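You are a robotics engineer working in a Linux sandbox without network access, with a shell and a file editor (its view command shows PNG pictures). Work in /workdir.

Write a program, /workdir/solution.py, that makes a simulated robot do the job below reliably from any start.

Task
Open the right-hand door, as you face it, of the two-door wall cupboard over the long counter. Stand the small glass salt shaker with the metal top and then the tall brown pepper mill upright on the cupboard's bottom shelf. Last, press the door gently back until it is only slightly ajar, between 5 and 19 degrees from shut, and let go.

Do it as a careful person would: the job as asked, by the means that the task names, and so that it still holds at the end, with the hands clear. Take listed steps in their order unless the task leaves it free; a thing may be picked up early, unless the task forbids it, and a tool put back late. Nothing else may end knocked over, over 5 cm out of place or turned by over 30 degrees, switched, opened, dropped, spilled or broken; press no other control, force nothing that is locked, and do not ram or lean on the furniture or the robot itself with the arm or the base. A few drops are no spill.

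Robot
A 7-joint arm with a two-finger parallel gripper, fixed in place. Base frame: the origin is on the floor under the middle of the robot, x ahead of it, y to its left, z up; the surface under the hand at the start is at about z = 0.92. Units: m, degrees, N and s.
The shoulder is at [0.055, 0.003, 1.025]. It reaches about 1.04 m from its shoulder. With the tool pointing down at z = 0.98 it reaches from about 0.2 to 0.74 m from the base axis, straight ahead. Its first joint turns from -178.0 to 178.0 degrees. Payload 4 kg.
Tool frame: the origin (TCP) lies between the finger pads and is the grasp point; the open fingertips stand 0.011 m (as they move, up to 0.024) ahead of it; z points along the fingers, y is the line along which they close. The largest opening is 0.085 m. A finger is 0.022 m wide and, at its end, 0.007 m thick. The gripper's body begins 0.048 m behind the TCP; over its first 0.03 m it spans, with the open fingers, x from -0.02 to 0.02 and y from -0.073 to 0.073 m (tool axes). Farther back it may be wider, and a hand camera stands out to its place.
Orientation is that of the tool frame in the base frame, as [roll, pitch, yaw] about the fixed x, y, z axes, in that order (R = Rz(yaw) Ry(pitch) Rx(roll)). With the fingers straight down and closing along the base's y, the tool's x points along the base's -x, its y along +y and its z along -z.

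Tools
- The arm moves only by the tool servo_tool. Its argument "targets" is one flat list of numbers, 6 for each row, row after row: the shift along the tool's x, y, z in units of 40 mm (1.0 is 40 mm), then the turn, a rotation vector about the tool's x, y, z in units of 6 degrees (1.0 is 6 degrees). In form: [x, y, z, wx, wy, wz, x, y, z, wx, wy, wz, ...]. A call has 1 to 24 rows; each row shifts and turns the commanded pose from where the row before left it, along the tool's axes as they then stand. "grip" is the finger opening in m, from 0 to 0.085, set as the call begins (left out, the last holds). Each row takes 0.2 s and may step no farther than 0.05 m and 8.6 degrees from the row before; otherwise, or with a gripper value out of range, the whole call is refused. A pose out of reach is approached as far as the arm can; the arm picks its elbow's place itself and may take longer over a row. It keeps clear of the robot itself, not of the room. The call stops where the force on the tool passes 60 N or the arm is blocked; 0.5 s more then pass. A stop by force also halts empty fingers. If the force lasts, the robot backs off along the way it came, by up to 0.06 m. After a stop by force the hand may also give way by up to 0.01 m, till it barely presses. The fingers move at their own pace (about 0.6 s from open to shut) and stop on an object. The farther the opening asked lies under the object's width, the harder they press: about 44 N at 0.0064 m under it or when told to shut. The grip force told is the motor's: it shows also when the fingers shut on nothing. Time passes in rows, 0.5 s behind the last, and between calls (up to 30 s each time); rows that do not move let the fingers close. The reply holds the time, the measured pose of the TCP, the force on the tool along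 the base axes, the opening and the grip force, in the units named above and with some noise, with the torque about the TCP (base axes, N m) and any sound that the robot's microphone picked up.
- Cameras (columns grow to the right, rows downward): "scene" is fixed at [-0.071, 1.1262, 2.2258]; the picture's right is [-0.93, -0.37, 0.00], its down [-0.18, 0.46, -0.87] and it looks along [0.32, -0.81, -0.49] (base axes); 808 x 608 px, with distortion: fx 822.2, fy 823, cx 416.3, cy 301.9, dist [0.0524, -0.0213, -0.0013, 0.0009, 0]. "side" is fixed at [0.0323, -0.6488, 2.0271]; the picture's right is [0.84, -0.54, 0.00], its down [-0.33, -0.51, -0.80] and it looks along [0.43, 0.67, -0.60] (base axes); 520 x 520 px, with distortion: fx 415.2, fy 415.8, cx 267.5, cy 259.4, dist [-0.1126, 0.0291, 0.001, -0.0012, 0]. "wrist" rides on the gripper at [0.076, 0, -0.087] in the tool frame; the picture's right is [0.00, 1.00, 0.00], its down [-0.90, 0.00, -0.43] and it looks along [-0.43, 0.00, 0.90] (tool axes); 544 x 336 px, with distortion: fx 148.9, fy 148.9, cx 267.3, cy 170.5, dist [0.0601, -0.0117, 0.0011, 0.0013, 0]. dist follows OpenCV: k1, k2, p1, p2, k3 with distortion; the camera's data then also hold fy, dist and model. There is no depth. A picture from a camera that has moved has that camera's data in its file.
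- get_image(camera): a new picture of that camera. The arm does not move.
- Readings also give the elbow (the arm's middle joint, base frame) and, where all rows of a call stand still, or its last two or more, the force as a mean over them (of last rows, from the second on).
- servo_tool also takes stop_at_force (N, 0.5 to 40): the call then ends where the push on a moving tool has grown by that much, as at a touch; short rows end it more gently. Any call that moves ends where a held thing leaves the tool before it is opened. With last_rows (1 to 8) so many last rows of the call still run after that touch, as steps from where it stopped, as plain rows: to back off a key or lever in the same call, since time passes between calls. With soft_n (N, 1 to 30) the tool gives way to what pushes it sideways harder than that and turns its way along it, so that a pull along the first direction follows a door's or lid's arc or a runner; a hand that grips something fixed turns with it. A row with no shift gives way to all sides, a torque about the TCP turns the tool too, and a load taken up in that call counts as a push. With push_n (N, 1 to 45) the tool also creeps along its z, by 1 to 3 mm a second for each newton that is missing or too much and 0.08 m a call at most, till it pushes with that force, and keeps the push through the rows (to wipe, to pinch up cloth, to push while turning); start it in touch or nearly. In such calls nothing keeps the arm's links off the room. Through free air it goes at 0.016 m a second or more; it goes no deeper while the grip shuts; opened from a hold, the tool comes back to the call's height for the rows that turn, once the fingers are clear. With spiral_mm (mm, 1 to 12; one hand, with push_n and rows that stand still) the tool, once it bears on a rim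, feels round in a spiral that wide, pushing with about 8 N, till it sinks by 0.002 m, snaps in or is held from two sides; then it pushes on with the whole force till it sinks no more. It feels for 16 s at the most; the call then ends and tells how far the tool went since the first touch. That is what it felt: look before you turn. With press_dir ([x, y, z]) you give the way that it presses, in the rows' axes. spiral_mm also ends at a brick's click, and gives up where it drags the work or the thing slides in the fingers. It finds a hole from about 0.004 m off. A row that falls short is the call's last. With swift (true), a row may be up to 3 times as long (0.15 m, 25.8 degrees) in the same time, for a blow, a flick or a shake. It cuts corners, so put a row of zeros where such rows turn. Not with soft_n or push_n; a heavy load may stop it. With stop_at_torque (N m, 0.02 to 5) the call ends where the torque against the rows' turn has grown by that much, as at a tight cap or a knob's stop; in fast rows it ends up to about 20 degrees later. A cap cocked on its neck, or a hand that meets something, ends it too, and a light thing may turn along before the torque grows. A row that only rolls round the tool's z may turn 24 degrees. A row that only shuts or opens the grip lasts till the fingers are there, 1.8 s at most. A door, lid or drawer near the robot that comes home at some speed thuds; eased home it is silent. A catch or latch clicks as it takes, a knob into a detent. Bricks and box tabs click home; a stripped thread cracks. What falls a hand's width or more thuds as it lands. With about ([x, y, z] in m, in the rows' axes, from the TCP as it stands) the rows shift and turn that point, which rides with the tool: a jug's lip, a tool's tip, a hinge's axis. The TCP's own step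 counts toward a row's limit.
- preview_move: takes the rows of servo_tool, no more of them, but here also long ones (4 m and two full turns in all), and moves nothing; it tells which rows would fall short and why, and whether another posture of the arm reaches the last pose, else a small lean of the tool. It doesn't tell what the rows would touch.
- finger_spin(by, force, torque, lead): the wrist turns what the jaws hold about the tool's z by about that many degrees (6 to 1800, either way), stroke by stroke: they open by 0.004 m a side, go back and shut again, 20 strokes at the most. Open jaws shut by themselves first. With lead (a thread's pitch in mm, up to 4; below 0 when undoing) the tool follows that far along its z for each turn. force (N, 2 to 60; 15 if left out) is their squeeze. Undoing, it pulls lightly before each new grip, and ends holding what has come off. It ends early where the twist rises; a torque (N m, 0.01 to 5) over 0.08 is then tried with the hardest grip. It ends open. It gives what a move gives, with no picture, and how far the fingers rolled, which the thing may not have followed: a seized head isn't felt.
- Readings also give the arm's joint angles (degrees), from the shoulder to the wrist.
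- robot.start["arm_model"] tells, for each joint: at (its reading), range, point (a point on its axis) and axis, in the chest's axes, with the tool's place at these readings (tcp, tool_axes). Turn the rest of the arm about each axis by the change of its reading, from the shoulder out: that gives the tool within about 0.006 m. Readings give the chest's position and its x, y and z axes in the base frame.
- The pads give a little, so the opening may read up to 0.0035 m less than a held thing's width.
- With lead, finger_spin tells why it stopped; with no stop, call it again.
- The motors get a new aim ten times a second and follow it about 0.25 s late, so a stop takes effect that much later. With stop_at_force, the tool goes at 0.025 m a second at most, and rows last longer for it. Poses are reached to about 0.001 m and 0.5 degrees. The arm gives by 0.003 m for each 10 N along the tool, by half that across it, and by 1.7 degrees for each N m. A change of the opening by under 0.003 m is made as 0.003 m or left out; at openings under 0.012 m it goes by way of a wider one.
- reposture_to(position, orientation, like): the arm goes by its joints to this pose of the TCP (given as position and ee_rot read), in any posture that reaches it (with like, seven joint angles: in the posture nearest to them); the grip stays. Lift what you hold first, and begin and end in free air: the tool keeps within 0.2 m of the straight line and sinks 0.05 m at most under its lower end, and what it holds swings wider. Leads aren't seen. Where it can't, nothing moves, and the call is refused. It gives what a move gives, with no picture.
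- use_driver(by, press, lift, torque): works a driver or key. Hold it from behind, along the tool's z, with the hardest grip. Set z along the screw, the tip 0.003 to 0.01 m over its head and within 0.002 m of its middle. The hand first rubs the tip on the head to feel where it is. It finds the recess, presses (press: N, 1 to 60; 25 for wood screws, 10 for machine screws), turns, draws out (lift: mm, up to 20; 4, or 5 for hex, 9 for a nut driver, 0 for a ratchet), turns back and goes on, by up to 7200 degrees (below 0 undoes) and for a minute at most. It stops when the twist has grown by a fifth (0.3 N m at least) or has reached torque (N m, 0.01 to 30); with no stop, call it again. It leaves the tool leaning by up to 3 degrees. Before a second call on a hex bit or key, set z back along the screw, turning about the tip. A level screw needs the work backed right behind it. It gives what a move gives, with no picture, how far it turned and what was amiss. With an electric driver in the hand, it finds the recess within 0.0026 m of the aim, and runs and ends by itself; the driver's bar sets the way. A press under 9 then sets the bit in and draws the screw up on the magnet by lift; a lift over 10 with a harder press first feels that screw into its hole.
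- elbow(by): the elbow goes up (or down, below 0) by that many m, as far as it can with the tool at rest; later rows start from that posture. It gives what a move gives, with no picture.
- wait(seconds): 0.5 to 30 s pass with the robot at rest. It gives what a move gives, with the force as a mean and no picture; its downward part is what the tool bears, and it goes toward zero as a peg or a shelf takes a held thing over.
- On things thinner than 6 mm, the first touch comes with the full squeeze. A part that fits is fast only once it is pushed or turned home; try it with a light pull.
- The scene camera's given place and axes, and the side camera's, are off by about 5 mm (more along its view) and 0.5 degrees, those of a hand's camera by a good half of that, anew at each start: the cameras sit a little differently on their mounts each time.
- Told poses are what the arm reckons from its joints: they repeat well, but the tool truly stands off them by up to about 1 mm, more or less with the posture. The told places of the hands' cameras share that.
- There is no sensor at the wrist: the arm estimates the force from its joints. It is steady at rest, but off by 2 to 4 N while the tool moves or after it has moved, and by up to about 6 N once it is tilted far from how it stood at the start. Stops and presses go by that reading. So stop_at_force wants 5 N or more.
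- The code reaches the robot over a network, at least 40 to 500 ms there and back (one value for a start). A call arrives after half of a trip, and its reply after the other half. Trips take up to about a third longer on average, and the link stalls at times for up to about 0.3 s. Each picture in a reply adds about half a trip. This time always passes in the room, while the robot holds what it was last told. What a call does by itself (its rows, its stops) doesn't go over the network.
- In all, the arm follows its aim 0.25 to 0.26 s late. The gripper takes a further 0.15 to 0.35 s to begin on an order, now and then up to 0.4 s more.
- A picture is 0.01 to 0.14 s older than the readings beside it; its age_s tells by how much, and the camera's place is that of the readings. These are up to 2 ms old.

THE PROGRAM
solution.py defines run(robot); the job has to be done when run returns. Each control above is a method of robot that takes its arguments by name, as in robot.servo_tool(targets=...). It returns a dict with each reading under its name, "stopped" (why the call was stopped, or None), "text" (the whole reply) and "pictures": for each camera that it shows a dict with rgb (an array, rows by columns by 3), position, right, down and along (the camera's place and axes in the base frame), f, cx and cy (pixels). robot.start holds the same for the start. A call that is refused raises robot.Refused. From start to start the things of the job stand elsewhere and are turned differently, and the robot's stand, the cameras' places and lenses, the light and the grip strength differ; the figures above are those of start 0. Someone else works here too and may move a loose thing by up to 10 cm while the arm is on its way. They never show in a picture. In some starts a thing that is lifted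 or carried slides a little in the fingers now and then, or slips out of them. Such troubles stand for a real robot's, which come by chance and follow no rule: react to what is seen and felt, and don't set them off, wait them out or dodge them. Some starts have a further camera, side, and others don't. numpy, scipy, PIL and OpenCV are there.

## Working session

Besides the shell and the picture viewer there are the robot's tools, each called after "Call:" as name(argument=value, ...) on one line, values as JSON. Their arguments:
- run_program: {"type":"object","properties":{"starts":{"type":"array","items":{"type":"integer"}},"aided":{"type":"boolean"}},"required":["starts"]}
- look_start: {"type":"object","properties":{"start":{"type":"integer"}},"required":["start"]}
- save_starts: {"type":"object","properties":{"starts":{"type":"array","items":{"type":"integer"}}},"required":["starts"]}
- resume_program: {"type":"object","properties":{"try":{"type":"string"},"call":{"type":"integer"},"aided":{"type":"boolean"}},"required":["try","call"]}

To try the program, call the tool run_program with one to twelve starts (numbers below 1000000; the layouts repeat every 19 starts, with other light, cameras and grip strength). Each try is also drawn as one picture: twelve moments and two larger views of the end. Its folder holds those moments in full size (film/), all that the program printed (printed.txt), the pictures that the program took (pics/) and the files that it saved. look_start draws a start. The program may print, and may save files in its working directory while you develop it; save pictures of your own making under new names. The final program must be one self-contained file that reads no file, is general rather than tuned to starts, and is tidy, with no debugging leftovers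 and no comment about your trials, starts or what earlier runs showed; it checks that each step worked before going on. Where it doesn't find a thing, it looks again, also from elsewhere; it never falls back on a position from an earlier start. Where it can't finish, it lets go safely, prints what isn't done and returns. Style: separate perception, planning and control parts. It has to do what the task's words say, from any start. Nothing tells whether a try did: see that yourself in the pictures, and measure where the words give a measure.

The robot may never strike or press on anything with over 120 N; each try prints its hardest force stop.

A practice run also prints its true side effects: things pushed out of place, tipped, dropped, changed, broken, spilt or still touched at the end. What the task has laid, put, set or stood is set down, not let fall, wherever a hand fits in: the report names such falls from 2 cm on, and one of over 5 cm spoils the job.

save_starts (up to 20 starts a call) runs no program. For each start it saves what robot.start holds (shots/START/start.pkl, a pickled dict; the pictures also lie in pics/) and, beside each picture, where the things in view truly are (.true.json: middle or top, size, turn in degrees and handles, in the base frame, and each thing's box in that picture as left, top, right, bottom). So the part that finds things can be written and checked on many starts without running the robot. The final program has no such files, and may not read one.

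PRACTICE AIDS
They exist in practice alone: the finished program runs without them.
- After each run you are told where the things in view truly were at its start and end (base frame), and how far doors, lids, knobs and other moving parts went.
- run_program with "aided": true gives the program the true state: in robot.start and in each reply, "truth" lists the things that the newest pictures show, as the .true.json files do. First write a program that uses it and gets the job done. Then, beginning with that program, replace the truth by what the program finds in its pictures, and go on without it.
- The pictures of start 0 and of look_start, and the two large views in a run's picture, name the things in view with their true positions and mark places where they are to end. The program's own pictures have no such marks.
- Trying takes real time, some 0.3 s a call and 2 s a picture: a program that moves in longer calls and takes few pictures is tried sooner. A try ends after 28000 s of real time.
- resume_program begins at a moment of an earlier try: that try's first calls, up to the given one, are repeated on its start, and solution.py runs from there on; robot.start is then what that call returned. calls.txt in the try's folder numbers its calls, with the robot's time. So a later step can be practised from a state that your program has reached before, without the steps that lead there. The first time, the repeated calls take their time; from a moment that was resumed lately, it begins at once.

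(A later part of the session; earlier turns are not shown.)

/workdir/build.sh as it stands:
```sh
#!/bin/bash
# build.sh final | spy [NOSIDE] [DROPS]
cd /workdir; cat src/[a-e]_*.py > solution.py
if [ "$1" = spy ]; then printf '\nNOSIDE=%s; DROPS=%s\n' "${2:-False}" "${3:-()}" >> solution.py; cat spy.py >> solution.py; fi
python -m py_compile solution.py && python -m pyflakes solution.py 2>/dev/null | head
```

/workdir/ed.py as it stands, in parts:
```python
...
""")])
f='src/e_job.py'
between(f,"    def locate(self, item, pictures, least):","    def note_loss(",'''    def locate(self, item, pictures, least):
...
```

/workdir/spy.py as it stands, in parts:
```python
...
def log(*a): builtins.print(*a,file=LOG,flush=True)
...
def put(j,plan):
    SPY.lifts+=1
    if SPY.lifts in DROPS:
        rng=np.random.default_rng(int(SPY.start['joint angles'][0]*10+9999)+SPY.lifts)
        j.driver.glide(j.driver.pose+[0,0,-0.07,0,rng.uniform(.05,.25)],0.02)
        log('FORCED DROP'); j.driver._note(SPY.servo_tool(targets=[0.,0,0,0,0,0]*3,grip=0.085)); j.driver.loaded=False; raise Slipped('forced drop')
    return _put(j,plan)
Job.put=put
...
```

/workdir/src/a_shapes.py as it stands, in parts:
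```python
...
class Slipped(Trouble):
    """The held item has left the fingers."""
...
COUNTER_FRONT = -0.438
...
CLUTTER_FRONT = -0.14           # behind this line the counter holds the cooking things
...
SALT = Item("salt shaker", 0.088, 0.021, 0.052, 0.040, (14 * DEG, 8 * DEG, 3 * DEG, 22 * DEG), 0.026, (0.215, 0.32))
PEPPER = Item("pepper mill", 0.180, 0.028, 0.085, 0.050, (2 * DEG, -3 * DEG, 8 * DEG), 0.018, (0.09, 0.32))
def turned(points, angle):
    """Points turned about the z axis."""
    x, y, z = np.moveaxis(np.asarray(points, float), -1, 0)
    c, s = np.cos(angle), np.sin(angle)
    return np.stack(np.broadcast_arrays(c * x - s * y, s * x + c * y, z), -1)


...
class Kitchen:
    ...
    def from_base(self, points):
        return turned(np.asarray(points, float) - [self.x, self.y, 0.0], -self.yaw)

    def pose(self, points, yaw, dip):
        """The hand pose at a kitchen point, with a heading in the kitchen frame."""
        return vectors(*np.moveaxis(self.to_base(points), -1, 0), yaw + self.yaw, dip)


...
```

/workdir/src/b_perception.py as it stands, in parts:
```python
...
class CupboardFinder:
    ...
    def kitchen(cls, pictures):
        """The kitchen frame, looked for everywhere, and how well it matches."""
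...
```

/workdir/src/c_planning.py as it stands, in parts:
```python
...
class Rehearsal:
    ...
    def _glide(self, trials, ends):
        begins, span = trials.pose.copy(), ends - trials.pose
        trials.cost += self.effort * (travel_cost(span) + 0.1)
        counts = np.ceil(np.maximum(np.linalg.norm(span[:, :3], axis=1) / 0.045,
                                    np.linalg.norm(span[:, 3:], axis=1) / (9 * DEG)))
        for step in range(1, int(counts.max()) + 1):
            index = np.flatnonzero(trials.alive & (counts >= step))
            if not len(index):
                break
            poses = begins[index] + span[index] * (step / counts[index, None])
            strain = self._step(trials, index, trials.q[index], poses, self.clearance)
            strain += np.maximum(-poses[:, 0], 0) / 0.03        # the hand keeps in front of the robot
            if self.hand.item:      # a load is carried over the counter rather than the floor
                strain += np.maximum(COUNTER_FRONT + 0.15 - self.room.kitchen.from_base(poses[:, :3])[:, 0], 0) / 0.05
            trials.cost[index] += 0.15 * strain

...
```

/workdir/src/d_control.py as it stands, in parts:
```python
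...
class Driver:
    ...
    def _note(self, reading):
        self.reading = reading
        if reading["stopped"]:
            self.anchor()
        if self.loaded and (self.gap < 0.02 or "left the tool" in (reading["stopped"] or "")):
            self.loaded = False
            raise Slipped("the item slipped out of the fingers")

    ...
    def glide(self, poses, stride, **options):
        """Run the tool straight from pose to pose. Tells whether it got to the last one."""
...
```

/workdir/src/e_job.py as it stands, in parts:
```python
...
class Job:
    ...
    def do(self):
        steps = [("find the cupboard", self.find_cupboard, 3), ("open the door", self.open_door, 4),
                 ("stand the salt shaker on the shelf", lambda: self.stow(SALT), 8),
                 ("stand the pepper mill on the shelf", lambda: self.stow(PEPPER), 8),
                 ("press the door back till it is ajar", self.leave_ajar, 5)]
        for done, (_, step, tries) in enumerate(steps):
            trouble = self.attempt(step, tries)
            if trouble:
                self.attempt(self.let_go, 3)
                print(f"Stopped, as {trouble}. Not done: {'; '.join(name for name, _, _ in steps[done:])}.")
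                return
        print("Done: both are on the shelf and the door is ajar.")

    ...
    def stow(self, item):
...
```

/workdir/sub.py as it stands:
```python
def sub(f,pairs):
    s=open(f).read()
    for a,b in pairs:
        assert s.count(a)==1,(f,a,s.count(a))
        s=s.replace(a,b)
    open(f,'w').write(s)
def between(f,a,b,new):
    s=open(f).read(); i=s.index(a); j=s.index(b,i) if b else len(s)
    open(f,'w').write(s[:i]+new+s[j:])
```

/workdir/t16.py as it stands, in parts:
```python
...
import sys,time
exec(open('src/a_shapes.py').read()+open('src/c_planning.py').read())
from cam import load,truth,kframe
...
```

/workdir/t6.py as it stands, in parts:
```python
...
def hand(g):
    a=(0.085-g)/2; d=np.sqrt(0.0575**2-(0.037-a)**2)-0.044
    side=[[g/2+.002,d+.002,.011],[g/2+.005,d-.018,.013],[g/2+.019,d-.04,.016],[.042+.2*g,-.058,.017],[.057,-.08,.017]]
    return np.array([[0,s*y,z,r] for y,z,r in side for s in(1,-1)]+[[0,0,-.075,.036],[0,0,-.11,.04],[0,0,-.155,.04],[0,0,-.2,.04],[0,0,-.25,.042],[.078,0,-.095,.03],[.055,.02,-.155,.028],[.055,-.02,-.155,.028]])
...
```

```bash
cd /workdir; grep -vE ' pic |review n1' runs/018_start92/log.txt | cut -c1-200
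```

```text
keys ['stopped', 'text', 't', 'position', 'ee_rot', 'force', 'mean force', 'wrist_torque', 'finger_gap', 'finger_force', 'joint angles', 'elbow', 'chest position', 'chest axes', 'truth', 'pictures', '
* locate sup0.48 close0.43 pepp [ 0.456 -0.32   0.945] lie11 true ([0.453, -0.323, 0.945], 91) 5.3s
* handling style 0.008 Drag c3.2 L1 E0 [ 0.014 -0.015  0.611  0.036 -0.182] | None 4.7s
  3 servo t279 travel r6  [0.3023, -0.3502, 1.1591] F [-0.1, -0.6, 0.4] g 0.0851 0.2 [ 62 -62  51  84  46  96  18]  
* locate sup0.46 close0.42 pepp [ 0.456 -0.321  0.945] lie8 true ([0.453, -0.323, 0.945], 91) 5.2s
  6 servo t286 travel r1  [0.3001, -0.3425, 1.1606] F [-0.2, 0.0, 0.2] g 0.0851 0.0 [ 60 -61  50  87  46  94  15]  
  7 servo t288 set_gap r4 {'grip': 0.072} [0.3001, -0.3426, 1.1607] F [-0.2, -0.3, -0.1] g 0.0725 0.0 [ 60 -61  50  87  46  94  15]  
  8 servo t292 grip_item r13  [0.3318, -0.3382, 0.9955] F [-0.1, 0.3, 0.7] g 0.0725 0.2 [ 54 -92  57 117  64  68  13]  
* again m0.42 pepp [ 0.452 -0.323  0.945] lie7 true ([0.453, -0.323, 0.945], 91) 0.1s
* again m0.40 pepp [ 0.455 -0.323  0.945] lie8 true ([0.453, -0.323, 0.945], 91) 0.0s
  10 servo t296 grip_item r10 {'stop_at_force': 10} [0.3796, -0.3326, 0.9562] F [-0.1, 0.4, 0.3] g 0.0725 0.0 [ 58 -96  63 120  74  62   8]  
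  11 servo t298 grip_item r4 {'grip': 0.0} [0.3795, -0.3331, 0.9564] F [0.2, 0.2, 0.7] g 0.0549 28.0 [ 58 -96  63 120  74  62   8]  
  12 servo t306 slide_free r23 {'stop_at_force': 15} [0.1988, -0.3334, 0.9566] F [1.0, 0.7, -0.8] g 0.0549 27.6 [  36 -102   54  118   55   79   28]  
  13 servo t308 set_gap r4 {'grip': 0.072} [0.199, -0.3334, 0.9567] F [1.1, 0.8, -0.6] g 0.072 0.1 [  36 -102   54  118   56   79   28]  
  14 servo t311 slide_free r13  [0.1994, -0.3335, 1.1472] F [0.9, -0.4, 0.2] g 0.072 0.1 [ 40 -80  41 100  39  85  23]  
  15 servo t313 set_gap r4 {'grip': 0.085} [0.1995, -0.3334, 1.1469] F [0.9, -0.1, 0.0] g 0.0851 0.1 [ 40 -80  41 100  39  85  23]  
* locate sup0.69 close0.49 pepp [ 0.275 -0.322  0.945] lie7 true ([0.273, -0.323, 0.945], 91) 5.4s
* handling style -0.052 Pick c3.0 L2 E1 [0.124 0.    0.126 1.412 0.   ] | Place c8.3 L2 E0 [0.107 0.146 0.139 0.   ] 7.5s
  18 servo t328 travel r1  [0.2212, -0.3309, 1.1653] F [0.8, -0.2, 0.6] g 0.0851 0.1 [ 43 -76  42  98  39  84  22]  
  19 elbow t330 travel r0 {'by': 0.094} [0.221, -0.3304, 1.1651] F [-0.4, -0.1, 1.0] g 0.0851 0.0 [ 30 -63  59  98  20  73  43]  
  20 servo t332 travel r8  [0.2665, -0.323, 1.1596] F [-1.1, 0.7, 1.1] g 0.0851 0.0 [ 56 -32  79  80  27  97  35]  
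* locate sup0.72 close0.68 pepp [ 0.274 -0.322  0.945] lie7 true ([0.273, -0.323, 0.945], 91) 5.6s
  23 servo t341 set_gap r4 {'grip': 0.08} [0.2665, -0.3228, 1.1597] F [-1.4, 0.8, 0.9] g 0.0804 0.1 [ 56 -32  78  80  27  96  35]  
  24 servo t344 grip_item r11  [0.267, -0.3228, 1.0112] F [-0.9, 0.0, 0.9] g 0.0804 0.0 [ 64 -36  91 101  36  79  27]  
* again m0.71 pepp [ 0.275 -0.322  0.945] lie7 true ([0.273, -0.323, 0.945], 91) 0.1s
* again m0.69 pepp [ 0.275 -0.322  0.945] lie7 true ([0.273, -0.323, 0.945], 91) 0.0s
  26 servo t348 grip_item r10 {'stop_at_force': 10} [0.2699, -0.3231, 0.9467] F [-0.5, 0.4, 0.1] g 0.0804 0.0 [ 68 -40  97 108  42  70  22]  
  27 servo t350 grip_item r4 {'grip': 0.0} [0.2698, -0.3232, 0.9471] F [-0.2, 0.9, 0.3] g 0.0479 27.6 [ 68 -40  97 108  42  70  22]  
  28 servo t354 lift r14  [0.2704, -0.3229, 1.1579] F [-1.1, 0.8, -0.8] g 0.0479 27.2 [ 66 -30  86  77  30 102  33]  
  29 servo t356 travel r23  [0.2751, -0.218, 1.1998] F [-0.7, 0.1, -0.5] g 0.0372 1.1 [ 35 -34  51  91  16  89  28] stopped in row 7: the held thing left the tool; the commanded pose is  thud
PRINT Trouble: the item slipped out of the fingers.
  30 servo t358 set_gap r4 {'grip': 0.085} [0.2749, -0.2182, 1.2] F [-0.4, 0.1, -0.4] g 0.0851 0.0 [ 35 -34  52  91  16  89  28]  
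  31 wait t361 note_loss r0 {'seconds': 2.0} [0.2749, -0.2182, 1.2] F [-0.5, 0.2, 0.0] g 0.0851 0.1 [ 35 -34  52  91  16  89  28]  
* locate sup0.83 close0.65 pepp [ 0.271 -0.185  0.945] lie3 true ([0.271, -0.187, 0.946], 92) 6.0s
* handling style -0.052 Pick c5.0 L2 E1 [0.059 0.005 0.092 1.26  0.026] | Place c12.9 L5 E1 [ 0.114  0.114 -0.337  0.   ] 13.3s
  34 servo t382 travel r2  [0.256, -0.2178, 1.1593] F [0.4, 0.7, 0.4] g 0.0851 0.1 [ 32 -35  50  98  18  86  27]  
  35 elbow t384 travel r0 {'by': -0.049} [0.2556, -0.2181, 1.1596] F [-0.6, -0.3, 0.8] g 0.0851 0.1 [ 48 -46  45  98  31  94   9]  
  36 servo t385 travel r2  [0.2647, -0.1855, 1.1337] F [-0.2, 0.4, 0.4] g 0.0851 0.0 [ 45 -42  44 105  28  88   1]  
* locate sup0.95 close0.76 pepp [ 0.271 -0.187  0.945] lie3 true ([0.271, -0.187, 0.946], 92) 5.6s
  39 servo t393 set_gap r4 {'grip': 0.08} [0.2643, -0.1857, 1.1339] F [-0.3, 0.7, 0.2] g 0.0804 0.0 [ 45 -42  44 105  28  88   2]  
  40 servo t396 grip_item r10  [0.2635, -0.1871, 1.0108] F [-1.0, 0.6, 0.7] g 0.0804 0.1 [ 60 -36  67 117  33  79  -1]  
* again m0.75 pepp [ 0.272 -0.186  0.945] lie3 true ([0.271, -0.187, 0.946], 92) 0.1s
* again m0.75 pepp [ 0.272 -0.186  0.945] lie3 true ([0.271, -0.187, 0.946], 92) 0.0s
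  42 servo t400 grip_item r10 {'stop_at_force': 10} [0.2659, -0.1859, 0.9474] F [-0.5, 0.4, 0.3] g 0.0804 0.1 [ 66 -37  77 126  39  68  -5]  
  43 servo t402 grip_item r4 {'grip': 0.0} [0.2659, -0.1861, 0.9477] F [-0.6, 0.8, 0.4] g 0.0479 27.7 [ 66 -37  77 126  39  68  -5]  
  44 servo t405 lift r14  [0.2721, -0.1864, 1.0854] F [-2.7, 0.3, 0.7] g 0.0171 2.6 [ 58 -33  62 105  28  90   3] stopped in row 12: the held thing left the tool; the commanded pose is thud
  45 servo t408 set_gap r4 {'grip': 0.085} [0.272, -0.1866, 1.0854] F [-2.3, 0.6, 0.7] g 0.0851 0.0 [ 58 -33  62 105  28  90   3]  
  46 wait t410 note_loss r0 {'seconds': 2.0} [0.272, -0.1866, 1.0854] F [-2.0, 0.6, 0.8] g 0.0851 0.1 [ 58 -33  62 105  28  90   3]  
  47 servo t412 lift r3  [0.2728, -0.186, 1.1309] F [-1.5, 0.4, -1.1] g 0.0851 0.0 [ 58 -31  59  97  26  97   5]  
PRINT Trouble: the item slipped out of the fingers.
* locate sup0.85 close0.72 pepp [ 0.259 -0.182  0.945] lie3 true ([0.259, -0.184, 0.946], 92) 5.7s
* handling style 0.035 Pick c5.1 L1 E0 [0.046 0.019 0.142 1.58  0.044] | Place c12.2 L4 E0 [0.099 0.188 0.152 0.   ] 15.2s
  50 servo t434 travel r1  [0.263, -0.1823, 1.1161] F [-0.9, 0.6, 0.8] g 0.0851 0.2 [ 57 -30  59 100  26  96   4]  
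* locate sup0.87 close0.73 pepp [ 0.26  -0.183  0.945] lie3 true ([0.259, -0.184, 0.946], 92) 5.6s
  53 servo t443 set_gap r4 {'grip': 0.08} [0.2632, -0.1823, 1.1164] F [-0.7, 0.4, 0.5] g 0.0804 0.0 [ 57 -30  59 100  26  96   4]  
  54 servo t445 grip_item r9  [0.2591, -0.1821, 1.0089] F [-1.1, 0.4, 0.5] g 0.0804 0.0 [ 64 -32  72 116  31  81   0]  
* again m0.74 pepp [ 0.26  -0.182  0.945] lie3 true ([0.259, -0.184, 0.946], 92) 0.1s
* again m0.73 pepp [ 0.26  -0.182  0.945] lie3 true ([0.259, -0.184, 0.946], 92) 0.0s
  56 servo t449 grip_item r10 {'stop_at_force': 10} [0.2553, -0.1824, 0.9466] F [-0.9, 0.7, 0.1] g 0.0804 0.1 [ 69 -34  81 124  37  70  -3]  
  57 servo t452 grip_item r4 {'grip': 0.0} [0.2552, -0.1823, 0.9468] F [-0.9, 0.7, 0.6] g 0.0484 27.0 [ 69 -34  81 124  37  70  -3]  
  58 servo t455 lift r11  [0.2735, -0.1822, 1.113] F [-0.7, 1.2, -2.4] g 0.0484 27.2 [ 63 -28  66  98  26  98   4]  
  59 servo t456 travel r5  [0.3089, -0.2411, 1.1659] F [-0.4, 0.2, -1.4] g 0.0476 26.0 [ 69 -32  70  83  31 102  16]  
  60 servo t461 travel r21  [0.4928, -0.1935, 1.2638] F [-0.4, -0.1, -2.5] g 0.0476 25.9 [ 74 -69  54 100  32  47  24]  
  61 servo t466 travel r19  [0.4884, 0.1278, 1.339] F [1.5, -1.3, -3.3] g 0.0476 26.0 [ 52 -29  32 127  17 -13  -2]  
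  62 servo t470 travel r14  [0.5013, 0.114, 1.5811] F [1.7, -0.5, -2.8] g 0.0476 25.7 [ 13 -16  -6  75  18  35 -17]  
* held drop 0.0901 m0.15 was 0.0850 true (np.float64(0.0921), 0) 0.0s
  64 servo t477 put r24 {'stop_at_force': 10} [0.6557, 0.1389, 1.5777] F [0.4, 0.4, -3.1] g 0.0476 25.6 [ 13   4  -5  59  17  31 -15]  
  65 servo t479 put r2 {'stop_at_force': 10} [0.6692, 0.1406, 1.576] F [0.2, 0.0, -2.5] g 0.0476 26.2 [ 12   5  -5  57  17  31 -15]  
  66 wait t480 put r0 {'seconds': 0.5} [0.6689, 0.1404, 1.5762] F [0.1, 0.2, -2.5] g 0.0476 26.0 [ 12   5  -5  57  17  31 -15]  
  67 servo t483 put r24 {'stop_at_force': 6} [0.6681, 0.1409, 1.5707] F [1.0, -1.6, -0.5] g 0.0476 25.3 [ 13   5  -5  60  18  29 -16] stopped in row 11: the force on the tool changed by as much as was
  68 servo t485 set_gap r4 {'grip': 0.07} [0.6688, 0.1412, 1.5705] F [1.3, -1.5, -1.2] g 0.0708 0.0 [ 13   5  -5  59  18  29 -16]  
  69 servo t491 put r24  [0.5024, 0.115, 1.5893] F [0.9, -0.4, -0.5] g 0.0708 0.1 [ 13 -15  -6  72  17  37 -16]  
* standing m0.48 pepp [0.677 0.143 1.568] up true ([0.675, 0.142, 1.568], 0) 0.0s
RESULT None
real 246 s
```

```bash
cd /workdir; python3 - <<'E'
from sub import *
sub('src/c_planning.py',[('''            if self.hand.item:      # a load is carried over the counter rather than the floor
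                strain += np.maximum(COUNTER_FRONT + 0.15 - self.room.kitchen.from_base(poses[:, :3])[:, 0], 0) / 0.05
''','''            if self.hand.item:      # a load is carried over the free strip rather than the floor or the cooking things
                depth = self.room.kitchen.from_base(poses[:, :3])[:, 0]
                strain += np.maximum(COUNTER_FRONT + 0.15 - depth, 0) / 0.05 + np.maximum(depth - CLUTTER_FRONT + 0.1, 0) / 0.1
''')])
sub('src/e_job.py',[('self.stow(SALT), 8)','self.stow(SALT), 14)'),('self.stow(PEPPER), 8)','self.stow(PEPPER), 14)')])
sub('spy.py',[('''        j.driver.glide(j.driver.pose+[0,0,-0.07,0,rng.uniform(.05,.25)],0.02)
        log('FORCED DROP'); j.driver._note(SPY.servo_tool(targets=[0.,0,0,0,0,0]*3,grip=0.085)); j.driver.loaded=False; raise Slipped('forced drop')
''','''        K=j.room.kitchen; k=K.from_base(j.driver.pose[:3]); inw=np.r_[turned([1.,0,0],K.yaw),0,0]
        j.driver.glide(j.driver.pose+[0,0,1.07-k[2],0,max(0.9-j.driver.pose[4],0.)]+(-.29-k[0])*inw,0.02)
        log('FORCED DROP'); j.driver.loaded=False; j.driver.glide(j.driver.pose+.07*inw,0.018,grip=0.085); j.driver.glide(j.driver.pose+[0,0,.1,0,0],0.02); raise Slipped('forced drop')
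''')])
E
./build.sh spy 2 "(1,3)"; (timeout 280 python3 t16.py 0 1 2 4 5 6 > o1.txt 2>&1 &  timeout 280 python3 t16.py 7 8 9 10 11 12 > o2.txt 2>&1; wait); cat o1.txt o2.txt
```

```text
0 Pul 4.0 L3 6s|93|Pic 3.6 L2 7s|Pla 5.4 L1 7s|d8|Pic 1.4 L1 6s|Pla 4.2 L1 6s|d-3|Pre 1.7 L2 2s|Vie 0.3 L1 1s
1 Pul 2.6 L3 5s|98|Pic 3.0 L1 7s|Pla 5.1 L2 7s|d8|Pic 1.6 L2 5s|Pla 4.6 L2 5s|d2|Pre 2.8 L4 5s|Vie 0.3 L1 0s
2 Pul 3.4 L4 5s|99|Pic 2.8 L2 6s|Pla 5.2 L1 6s|d8|Pic 3.7 L3 7s|Pla 4.4 L2 7s|d-3|Pre 2.3 L2 7s|Vie 1.8 L1 2s
4 Pul 3.0 L3 5s|100|Pic 2.3 L3 7s|Pla 5.2 L1 7s|d14|Pic 1.7 L3 6s|Pla 4.5 L2 6s|d2|Pre 2.1 L3 3s|Vie 0.3 L1 0s
5 Pul 4.4 L5 10s|100|Pic 4.4 L3 32s|Set 4.5 L2 32s|d55|Pic 2.1 L2 9s|Pla 5.5 L2 9s|d14|Pic 1.7 L2 13s|Pla 7.3 L2 13s|d8|Pre 1.9 L4 8s|Vie 0.3 L1 0s
6 Pul 3.2 L3 4s|100|Pic 4.1 L1 6s|Pla 8.1 L1 6s|d14|Pic 2.3 L2 6s|Pla 4.5 L2 6s|d-3|Pre 1.9 L3 3s|Vie 0.5 L1 1s
7 Pul 4.0 L4 6s|88|Pic 4.0 L4 8s|Pla 4.5 L1 8s|d14|Pic 1.0 L1 5s|Pla 4.0 L1 5s|d-3|Pre 2.6 L4 4s|Vie 0.4 L1 0s
8 Pul 2.8 L2 5s|100|Pic 7.0 L7 20s|Pla 4.3 L1 20s|d14|Pic 1.9 L3 7s|Pla 4.4 L1 7s|d2|Pre 2.2 L2 3s|Vie 0.3 L1 0s
9 Pul 7.4 L4 8s|82|Pic 1.0 L1 6s|Pla 4.1 L1 6s|d3|Pic 1.6 L1 5s|Pla 5.1 L2 5s|d-3|Pre 3.9 L3 3s|Vie 0.4 L1 1s
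10 Pul 2.9 L4 6s|100|Pic 3.7 L2 8s|Pla 4.6 L2 8s|d14|Pic 4.2 L4 12s|Pla 5.1 L2 12s|d8|Pre 2.6 L2 3s|Vie 0.3 L1 0s
11 Pul 2.8 L3 4s|99|Pic 3.2 L3 8s|Pla 4.1 L1 8s|d14|Pic 2.1 L3 7s|Pla 5.1 L1 7s|d2|Pre 2.5 L3 3s|Vie 0.3 L1 0s
12 Pul 3.1 L3 5s|100|Pic 2.6 L3 6s|Pla 6.0 L1 6s|d3|Pic 1.6 L1 5s|Pla 6.2 L1 5s|d-3|Pre 2.8 L3 6s|Vie 0.3 L1 0s
```

Call:
run_program(starts=[94,95,96,97,99,100], aided=true)

```text
start 94: the program ran to its end; ended at 342 s after 118 calls; force stops 0; side effects: none; picture: runs/019_start94/film.png
truly, at the start (base frame, m): right pantry cupboard door middle [0.655, 0.373, 1.818], turned to 0.0 degrees (shut 0.0, open 108.0); salt shaker middle [0.549, -0.011, 0.964], turned 70.0 degrees; pepper mill middle [0.506, 0.075, 1.01], turned 82.0 degrees; kitchen scale tare button middle [0.498, 0.338, 0.939], slid to -0.0 (shut 0.0, open 0.002)
truly, at the end (base frame, m): right pantry cupboard door middle [0.629, 0.344, 1.818], turned to 11.1 degrees (shut 0.0, open 108.0); salt shaker middle [0.61, 0.506, 1.522], turned 82.0 degrees; pepper mill middle [0.708, 0.435, 1.568], turned 75.0 degrees
truly, parts that move: right pantry cupboard door turns from 0 (shut) to 108 (open) degrees: 0 at the start, 0 to 88.3 on the way, 11.1 at the end; kitchen scale tare button slides from 0 (shut) to 2 (open) mm: -0 at the start, -0 to -0 on the way, -0 at the end; left pantry cupboard door turns from 0 (shut) to 108 (open) degrees: 0 at the start, 0 to 0 on the way, 0 at the end; dial turns from 0 (shut) to 355 (open) degrees: 0 at the start, 0 to 0 on the way, 0 at the end; left pot cupboard door turns from 0 (shut) to 108 (open) degrees: 0 at the start, 0 to 0 on the way, 0 at the end
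Trouble: forced drop.
Trouble: forced drop.
Done: both are on the shelf and the door is ajar.

start 95: the program ran to its end; ended at 333 s after 111 calls; force stops 0; side effects: none; picture: runs/019_start95/film.png
truly, at the start (base frame, m): right pantry cupboard door middle [0.727, -0.099, 1.818], turned to 0.0 degrees (shut 0.0, open 108.0); salt shaker middle [0.493, -0.118, 0.964], turned -49.0 degrees; pepper mill middle [0.324, -0.163, 1.01], turned -75.0 degrees; kitchen scale tare button middle [0.591, -0.013, 0.939], slid to -0.0 (shut 0.0, open 0.002); kitchen scale middle [0.675, 0.045, 0.929], turned -88.0 degrees; stoneware mixing bowl middle [0.69, -0.2, 0.977], turned -90.0 degrees
truly, at the end (base frame, m): right pantry cupboard door middle [0.689, -0.101, 1.818], turned to 10.9 degrees (shut 0.0, open 108.0); salt shaker middle [0.814, 0.03, 1.522], turned 9.0 degrees; pepper mill middle [0.824, -0.068, 1.568], turned -80.0 degrees
truly, parts that move: right pantry cupboard door turns from 0 (shut) to 108 (open) degrees: 0 at the start, 0 to 92.2 on the way, 10.9 at the end; kitchen scale tare button slides from 0 (shut) to 2 (open) mm: -0 at the start, -0 to -0 on the way, -0 at the end; left pantry cupboard door turns from 0 (shut) to 108 (open) degrees: 0 at the start, 0 to 0 on the way, 0 at the end; top prep unit drawer slides from 0 (shut) to 595 (open) mm: 0 at the start, 0 to 0 on the way, 0 at the end; dial turns from 0 (shut) to 355 (open) degrees: 0 at the start, 0 to 0 on the way, 0 at the end
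Trouble: forced drop.
Trouble: forced drop.
Done: both are on the shelf and the door is ajar.

start 96: the program ran to its end; ended at 340 s after 113 calls; force stops 0; side effects: none; picture: runs/019_start96/film.png
truly, at the start (base frame, m): right pantry cupboard door middle [0.727, 0.101, 1.818], turned to 0.0 degrees (shut 0.0, open 108.0); salt shaker middle [0.372, 0.076, 0.964], turned 103.0 degrees; pepper mill middle [0.518, -0.065, 1.01], turned 76.0 degrees; stoneware mixing bowl middle [0.69, 0.0, 0.977], turned -90.0 degrees; trivet middle [0.65, -0.25, 0.929], turned -82.0 degrees; kitchen scale tare button middle [0.591, 0.187, 0.939], slid to -0.0 (shut 0.0, open 0.002); dial middle [0.825, -0.18, 0.968], turned to 0.0 degrees (shut 0.0, open 355.0); measuring jug middle [0.65, -0.45, 0.992], turned -104.0 degrees; kitchen timer middle [0.825, -0.18, 0.937], turned -105.0 degrees
truly, at the end (base frame, m): right pantry cupboard door middle [0.69, 0.099, 1.818], turned to 10.7 degrees (shut 0.0, open 108.0); salt shaker middle [0.809, 0.226, 1.522], turned 32.0 degrees; pepper mill middle [0.804, 0.072, 1.568], turned 30.0 degrees
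truly, parts that move: right pantry cupboard door turns from 0 (shut) to 108 (open) degrees: 0 at the start, 0 to 100.3 on the way, 10.7 at the end; kitchen scale tare button slides from 0 (shut) to 2 (open) mm: -0 at the start, -0 to -0 on the way, -0 at the end; dial turns from 0 (shut) to 355 (open) degrees: 0 at the start, 0 to 0 on the way, 0 at the end; left pantry cupboard door turns from 0 (shut) to 108 (open) degrees: 0 at the start, 0 to 0 on the way, 0 at the end; top prep unit drawer slides from 0 (shut) to 595 (open) mm: 0 at the start, 0 to 0 on the way, 0 at the end
Trouble: forced drop.
Trouble: forced drop.
Done: both are on the shelf and the door is ajar.

start 97: the program ran to its end; ended at 353 s after 108 calls; force stops 0; side effects: mill was dropped, not set down; salt was dropped, not set down; picture: runs/019_start97/film.png
truly, at the start (base frame, m): right pantry cupboard door middle [0.727, 0.101, 1.818], turned to 0.0 degrees (shut 0.0, open 108.0); salt shaker middle [0.45, 0.102, 0.964], turned -72.0 degrees; pepper mill middle [0.469, -0.156, 1.01], turned -174.0 degrees; kitchen scale tare button middle [0.591, 0.187, 0.939], slid to -0.0 (shut 0.0, open 0.002); stoneware mixing bowl middle [0.69, 0.0, 0.977], turned -90.0 degrees; kitchen scale middle [0.675, 0.245, 0.929], turned -88.0 degrees; trivet middle [0.65, -0.25, 0.929], turned -82.0 degrees; dial middle [0.825, -0.18, 0.968], turned to 0.0 degrees (shut 0.0, open 355.0)
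truly, at the end (base frame, m): right pantry cupboard door middle [0.688, 0.099, 1.818], turned to 11.1 degrees (shut 0.0, open 108.0); salt shaker middle [0.81, 0.214, 1.522], turned -120.0 degrees; pepper mill middle [0.789, 0.093, 1.568], turned -170.0 degrees
truly, parts that move: right pantry cupboard door turns from 0 (shut) to 108 (open) degrees: 0 at the start, 0 to 99.7 on the way, 11.1 at the end; kitchen scale tare button slides from 0 (shut) to 2 (open) mm: -0 at the start, -0 to -0 on the way, -0 at the end; dial turns from 0 (shut) to 355 (open) degrees: 0 at the start, 0 to 0 on the way, 0 at the end; left pantry cupboard door turns from 0 (shut) to 108 (open) degrees: 0 at the start, 0 to 0 on the way, 0 at the end
Trouble: forced drop.
Trouble: forced drop.
Done: both are on the shelf and the door is ajar.

start 99: the program ran to its end; ended at 385 s after 135 calls; force stops 0; side effects: none; picture: runs/019_start99/film.png
truly, at the start (base frame, m): right pantry cupboard door middle [0.677, 0.051, 1.818], turned to 0.0 degrees (shut 0.0, open 108.0); salt shaker middle [0.372, 0.289, 0.964], turned -80.0 degrees; pepper mill middle [0.271, -0.044, 1.01], turned 48.0 degrees; kitchen scale tare button middle [0.541, 0.137, 0.939], slid to -0.0 (shut 0.0, open 0.002); kitchen scale middle [0.625, 0.195, 0.929], turned -88.0 degrees; stoneware mixing bowl middle [0.64, -0.05, 0.977], turned -90.0 degrees; serving spoon middle [0.66, 0.328, 0.931], turned 2.0 degrees; pepper top middle [0.572, 0.428, 0.944], turned -90.0 degrees; hollowed pepper middle [0.68, 0.435, 0.961], turned -53.0 degrees; lid middle [0.91, -0.01, 1.051], turned -98.0 degrees; lid middle [0.918, 0.15, 1.014], turned -86.0 degrees
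truly, at the end (base frame, m): right pantry cupboard door middle [0.64, 0.049, 1.818], turned to 10.7 degrees (shut 0.0, open 108.0); pepper mill middle [0.774, 0.048, 1.568], turned 82.0 degrees
truly, parts that move: right pantry cupboard door turns from 0 (shut) to 108 (open) degrees: 0 at the start, 0 to 102.8 on the way, 10.7 at the end; kitchen scale tare button slides from 0 (shut) to 2 (open) mm: -0 at the start, -0 to -0 on the way, -0 at the end; left pantry cupboard door turns from 0 (shut) to 108 (open) degrees: 0 at the start, 0 to 0 on the way, 0 at the end; dial turns from 0 (shut) to 355 (open) degrees: 0 at the start, 0 to 0 on the way, 0 at the end; left pot cupboard door turns from 0 (shut) to 108 (open) degrees: 0 at the start, 0 to 0 on the way, 0 at the end
Trouble: forced drop.
Trouble: forced drop.
Done: both are on the shelf and the door is ajar.

start 100: the program ran to its end; ended at 2133 s after 615 calls; force stops 0; side effects: mill tipped; mill on the floor; picture: runs/019_start100/film.png
truly, at the start (base frame, m): right pantry cupboard door middle [0.627, 0.201, 1.818], turned to 0.0 degrees (shut 0.0, open 108.0); salt shaker middle [0.252, 0.12, 0.964], turned 116.0 degrees; pepper mill middle [0.226, 0.015, 1.01], turned -74.0 degrees; trivet middle [0.55, -0.15, 0.929], turned -82.0 degrees; stoneware mixing bowl middle [0.59, 0.1, 0.977], turned -90.0 degrees; measuring jug middle [0.55, -0.35, 0.992], turned -104.0 degrees; dial middle [0.725, -0.08, 0.968], turned to 0.0 degrees (shut 0.0, open 355.0); kitchen scale tare button middle [0.491, 0.287, 0.939], slid to -0.0 (shut 0.0, open 0.002); kitchen timer middle [0.725, -0.08, 0.937], turned -105.0 degrees
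truly, at the end (base frame, m): right pantry cupboard door middle [0.42, -0.024, 1.818], turned to 100.0 degrees (shut 0.0, open 108.0); pepper mill middle [0.094, 0.631, 0.026], turned 137.0 degrees; kitchen scale tare button middle [0.491, 0.288, 0.939], slid to -0.0 (shut 0.0, open 0.002); kitchen scale middle [0.576, 0.345, 0.929], turned -88.0 degrees
truly, parts that move: right pantry cupboard door turns from 0 (shut) to 108 (open) degrees: 0 at the start, 0 to 100 on the way, 100 at the end; dial turns from 0 (shut) to 355 (open) degrees: 0 at the start, 0 to 0 on the way, 0 at the end; kitchen scale tare button slides from 0 (shut) to 2 (open) mm: -0 at the start, -0 to -0 on the way, -0 at the end; left pantry cupboard door turns from 0 (shut) to 108 (open) degrees: 0 at the start, 0 to 0 on the way, 0 at the end
Trouble: forced drop.
Trouble: nothing bears the salt shaker.
Trouble: forced drop.
Trouble: the item slipped out of the fingers.
Trouble: the item slipped out of the fingers.
Trouble: the item slipped out of the fingers.
Trouble: the pepper mill isn't seen.
Trouble: the pepper mill isn't seen.
Trouble: the pepper mill isn't seen.
Trouble: the pepper mill isn't seen.
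Trouble: the pepper mill isn't seen.
Trouble: the pepper mill isn't seen.
Trouble: the pepper mill isn't seen.
Trouble: the pepper mill isn't seen.
Trouble: the pepper mill isn't seen.
Trouble: the pepper mill isn't seen.
Trouble: the pepper mill isn't seen.
Trouble: the pepper mill isn't seen.
Trouble: the pepper mill isn't seen.
Stopped, as the pepper mill isn't seen. Not done: stand the pepper mill on the shelf; press the door back till it is ajar.
```

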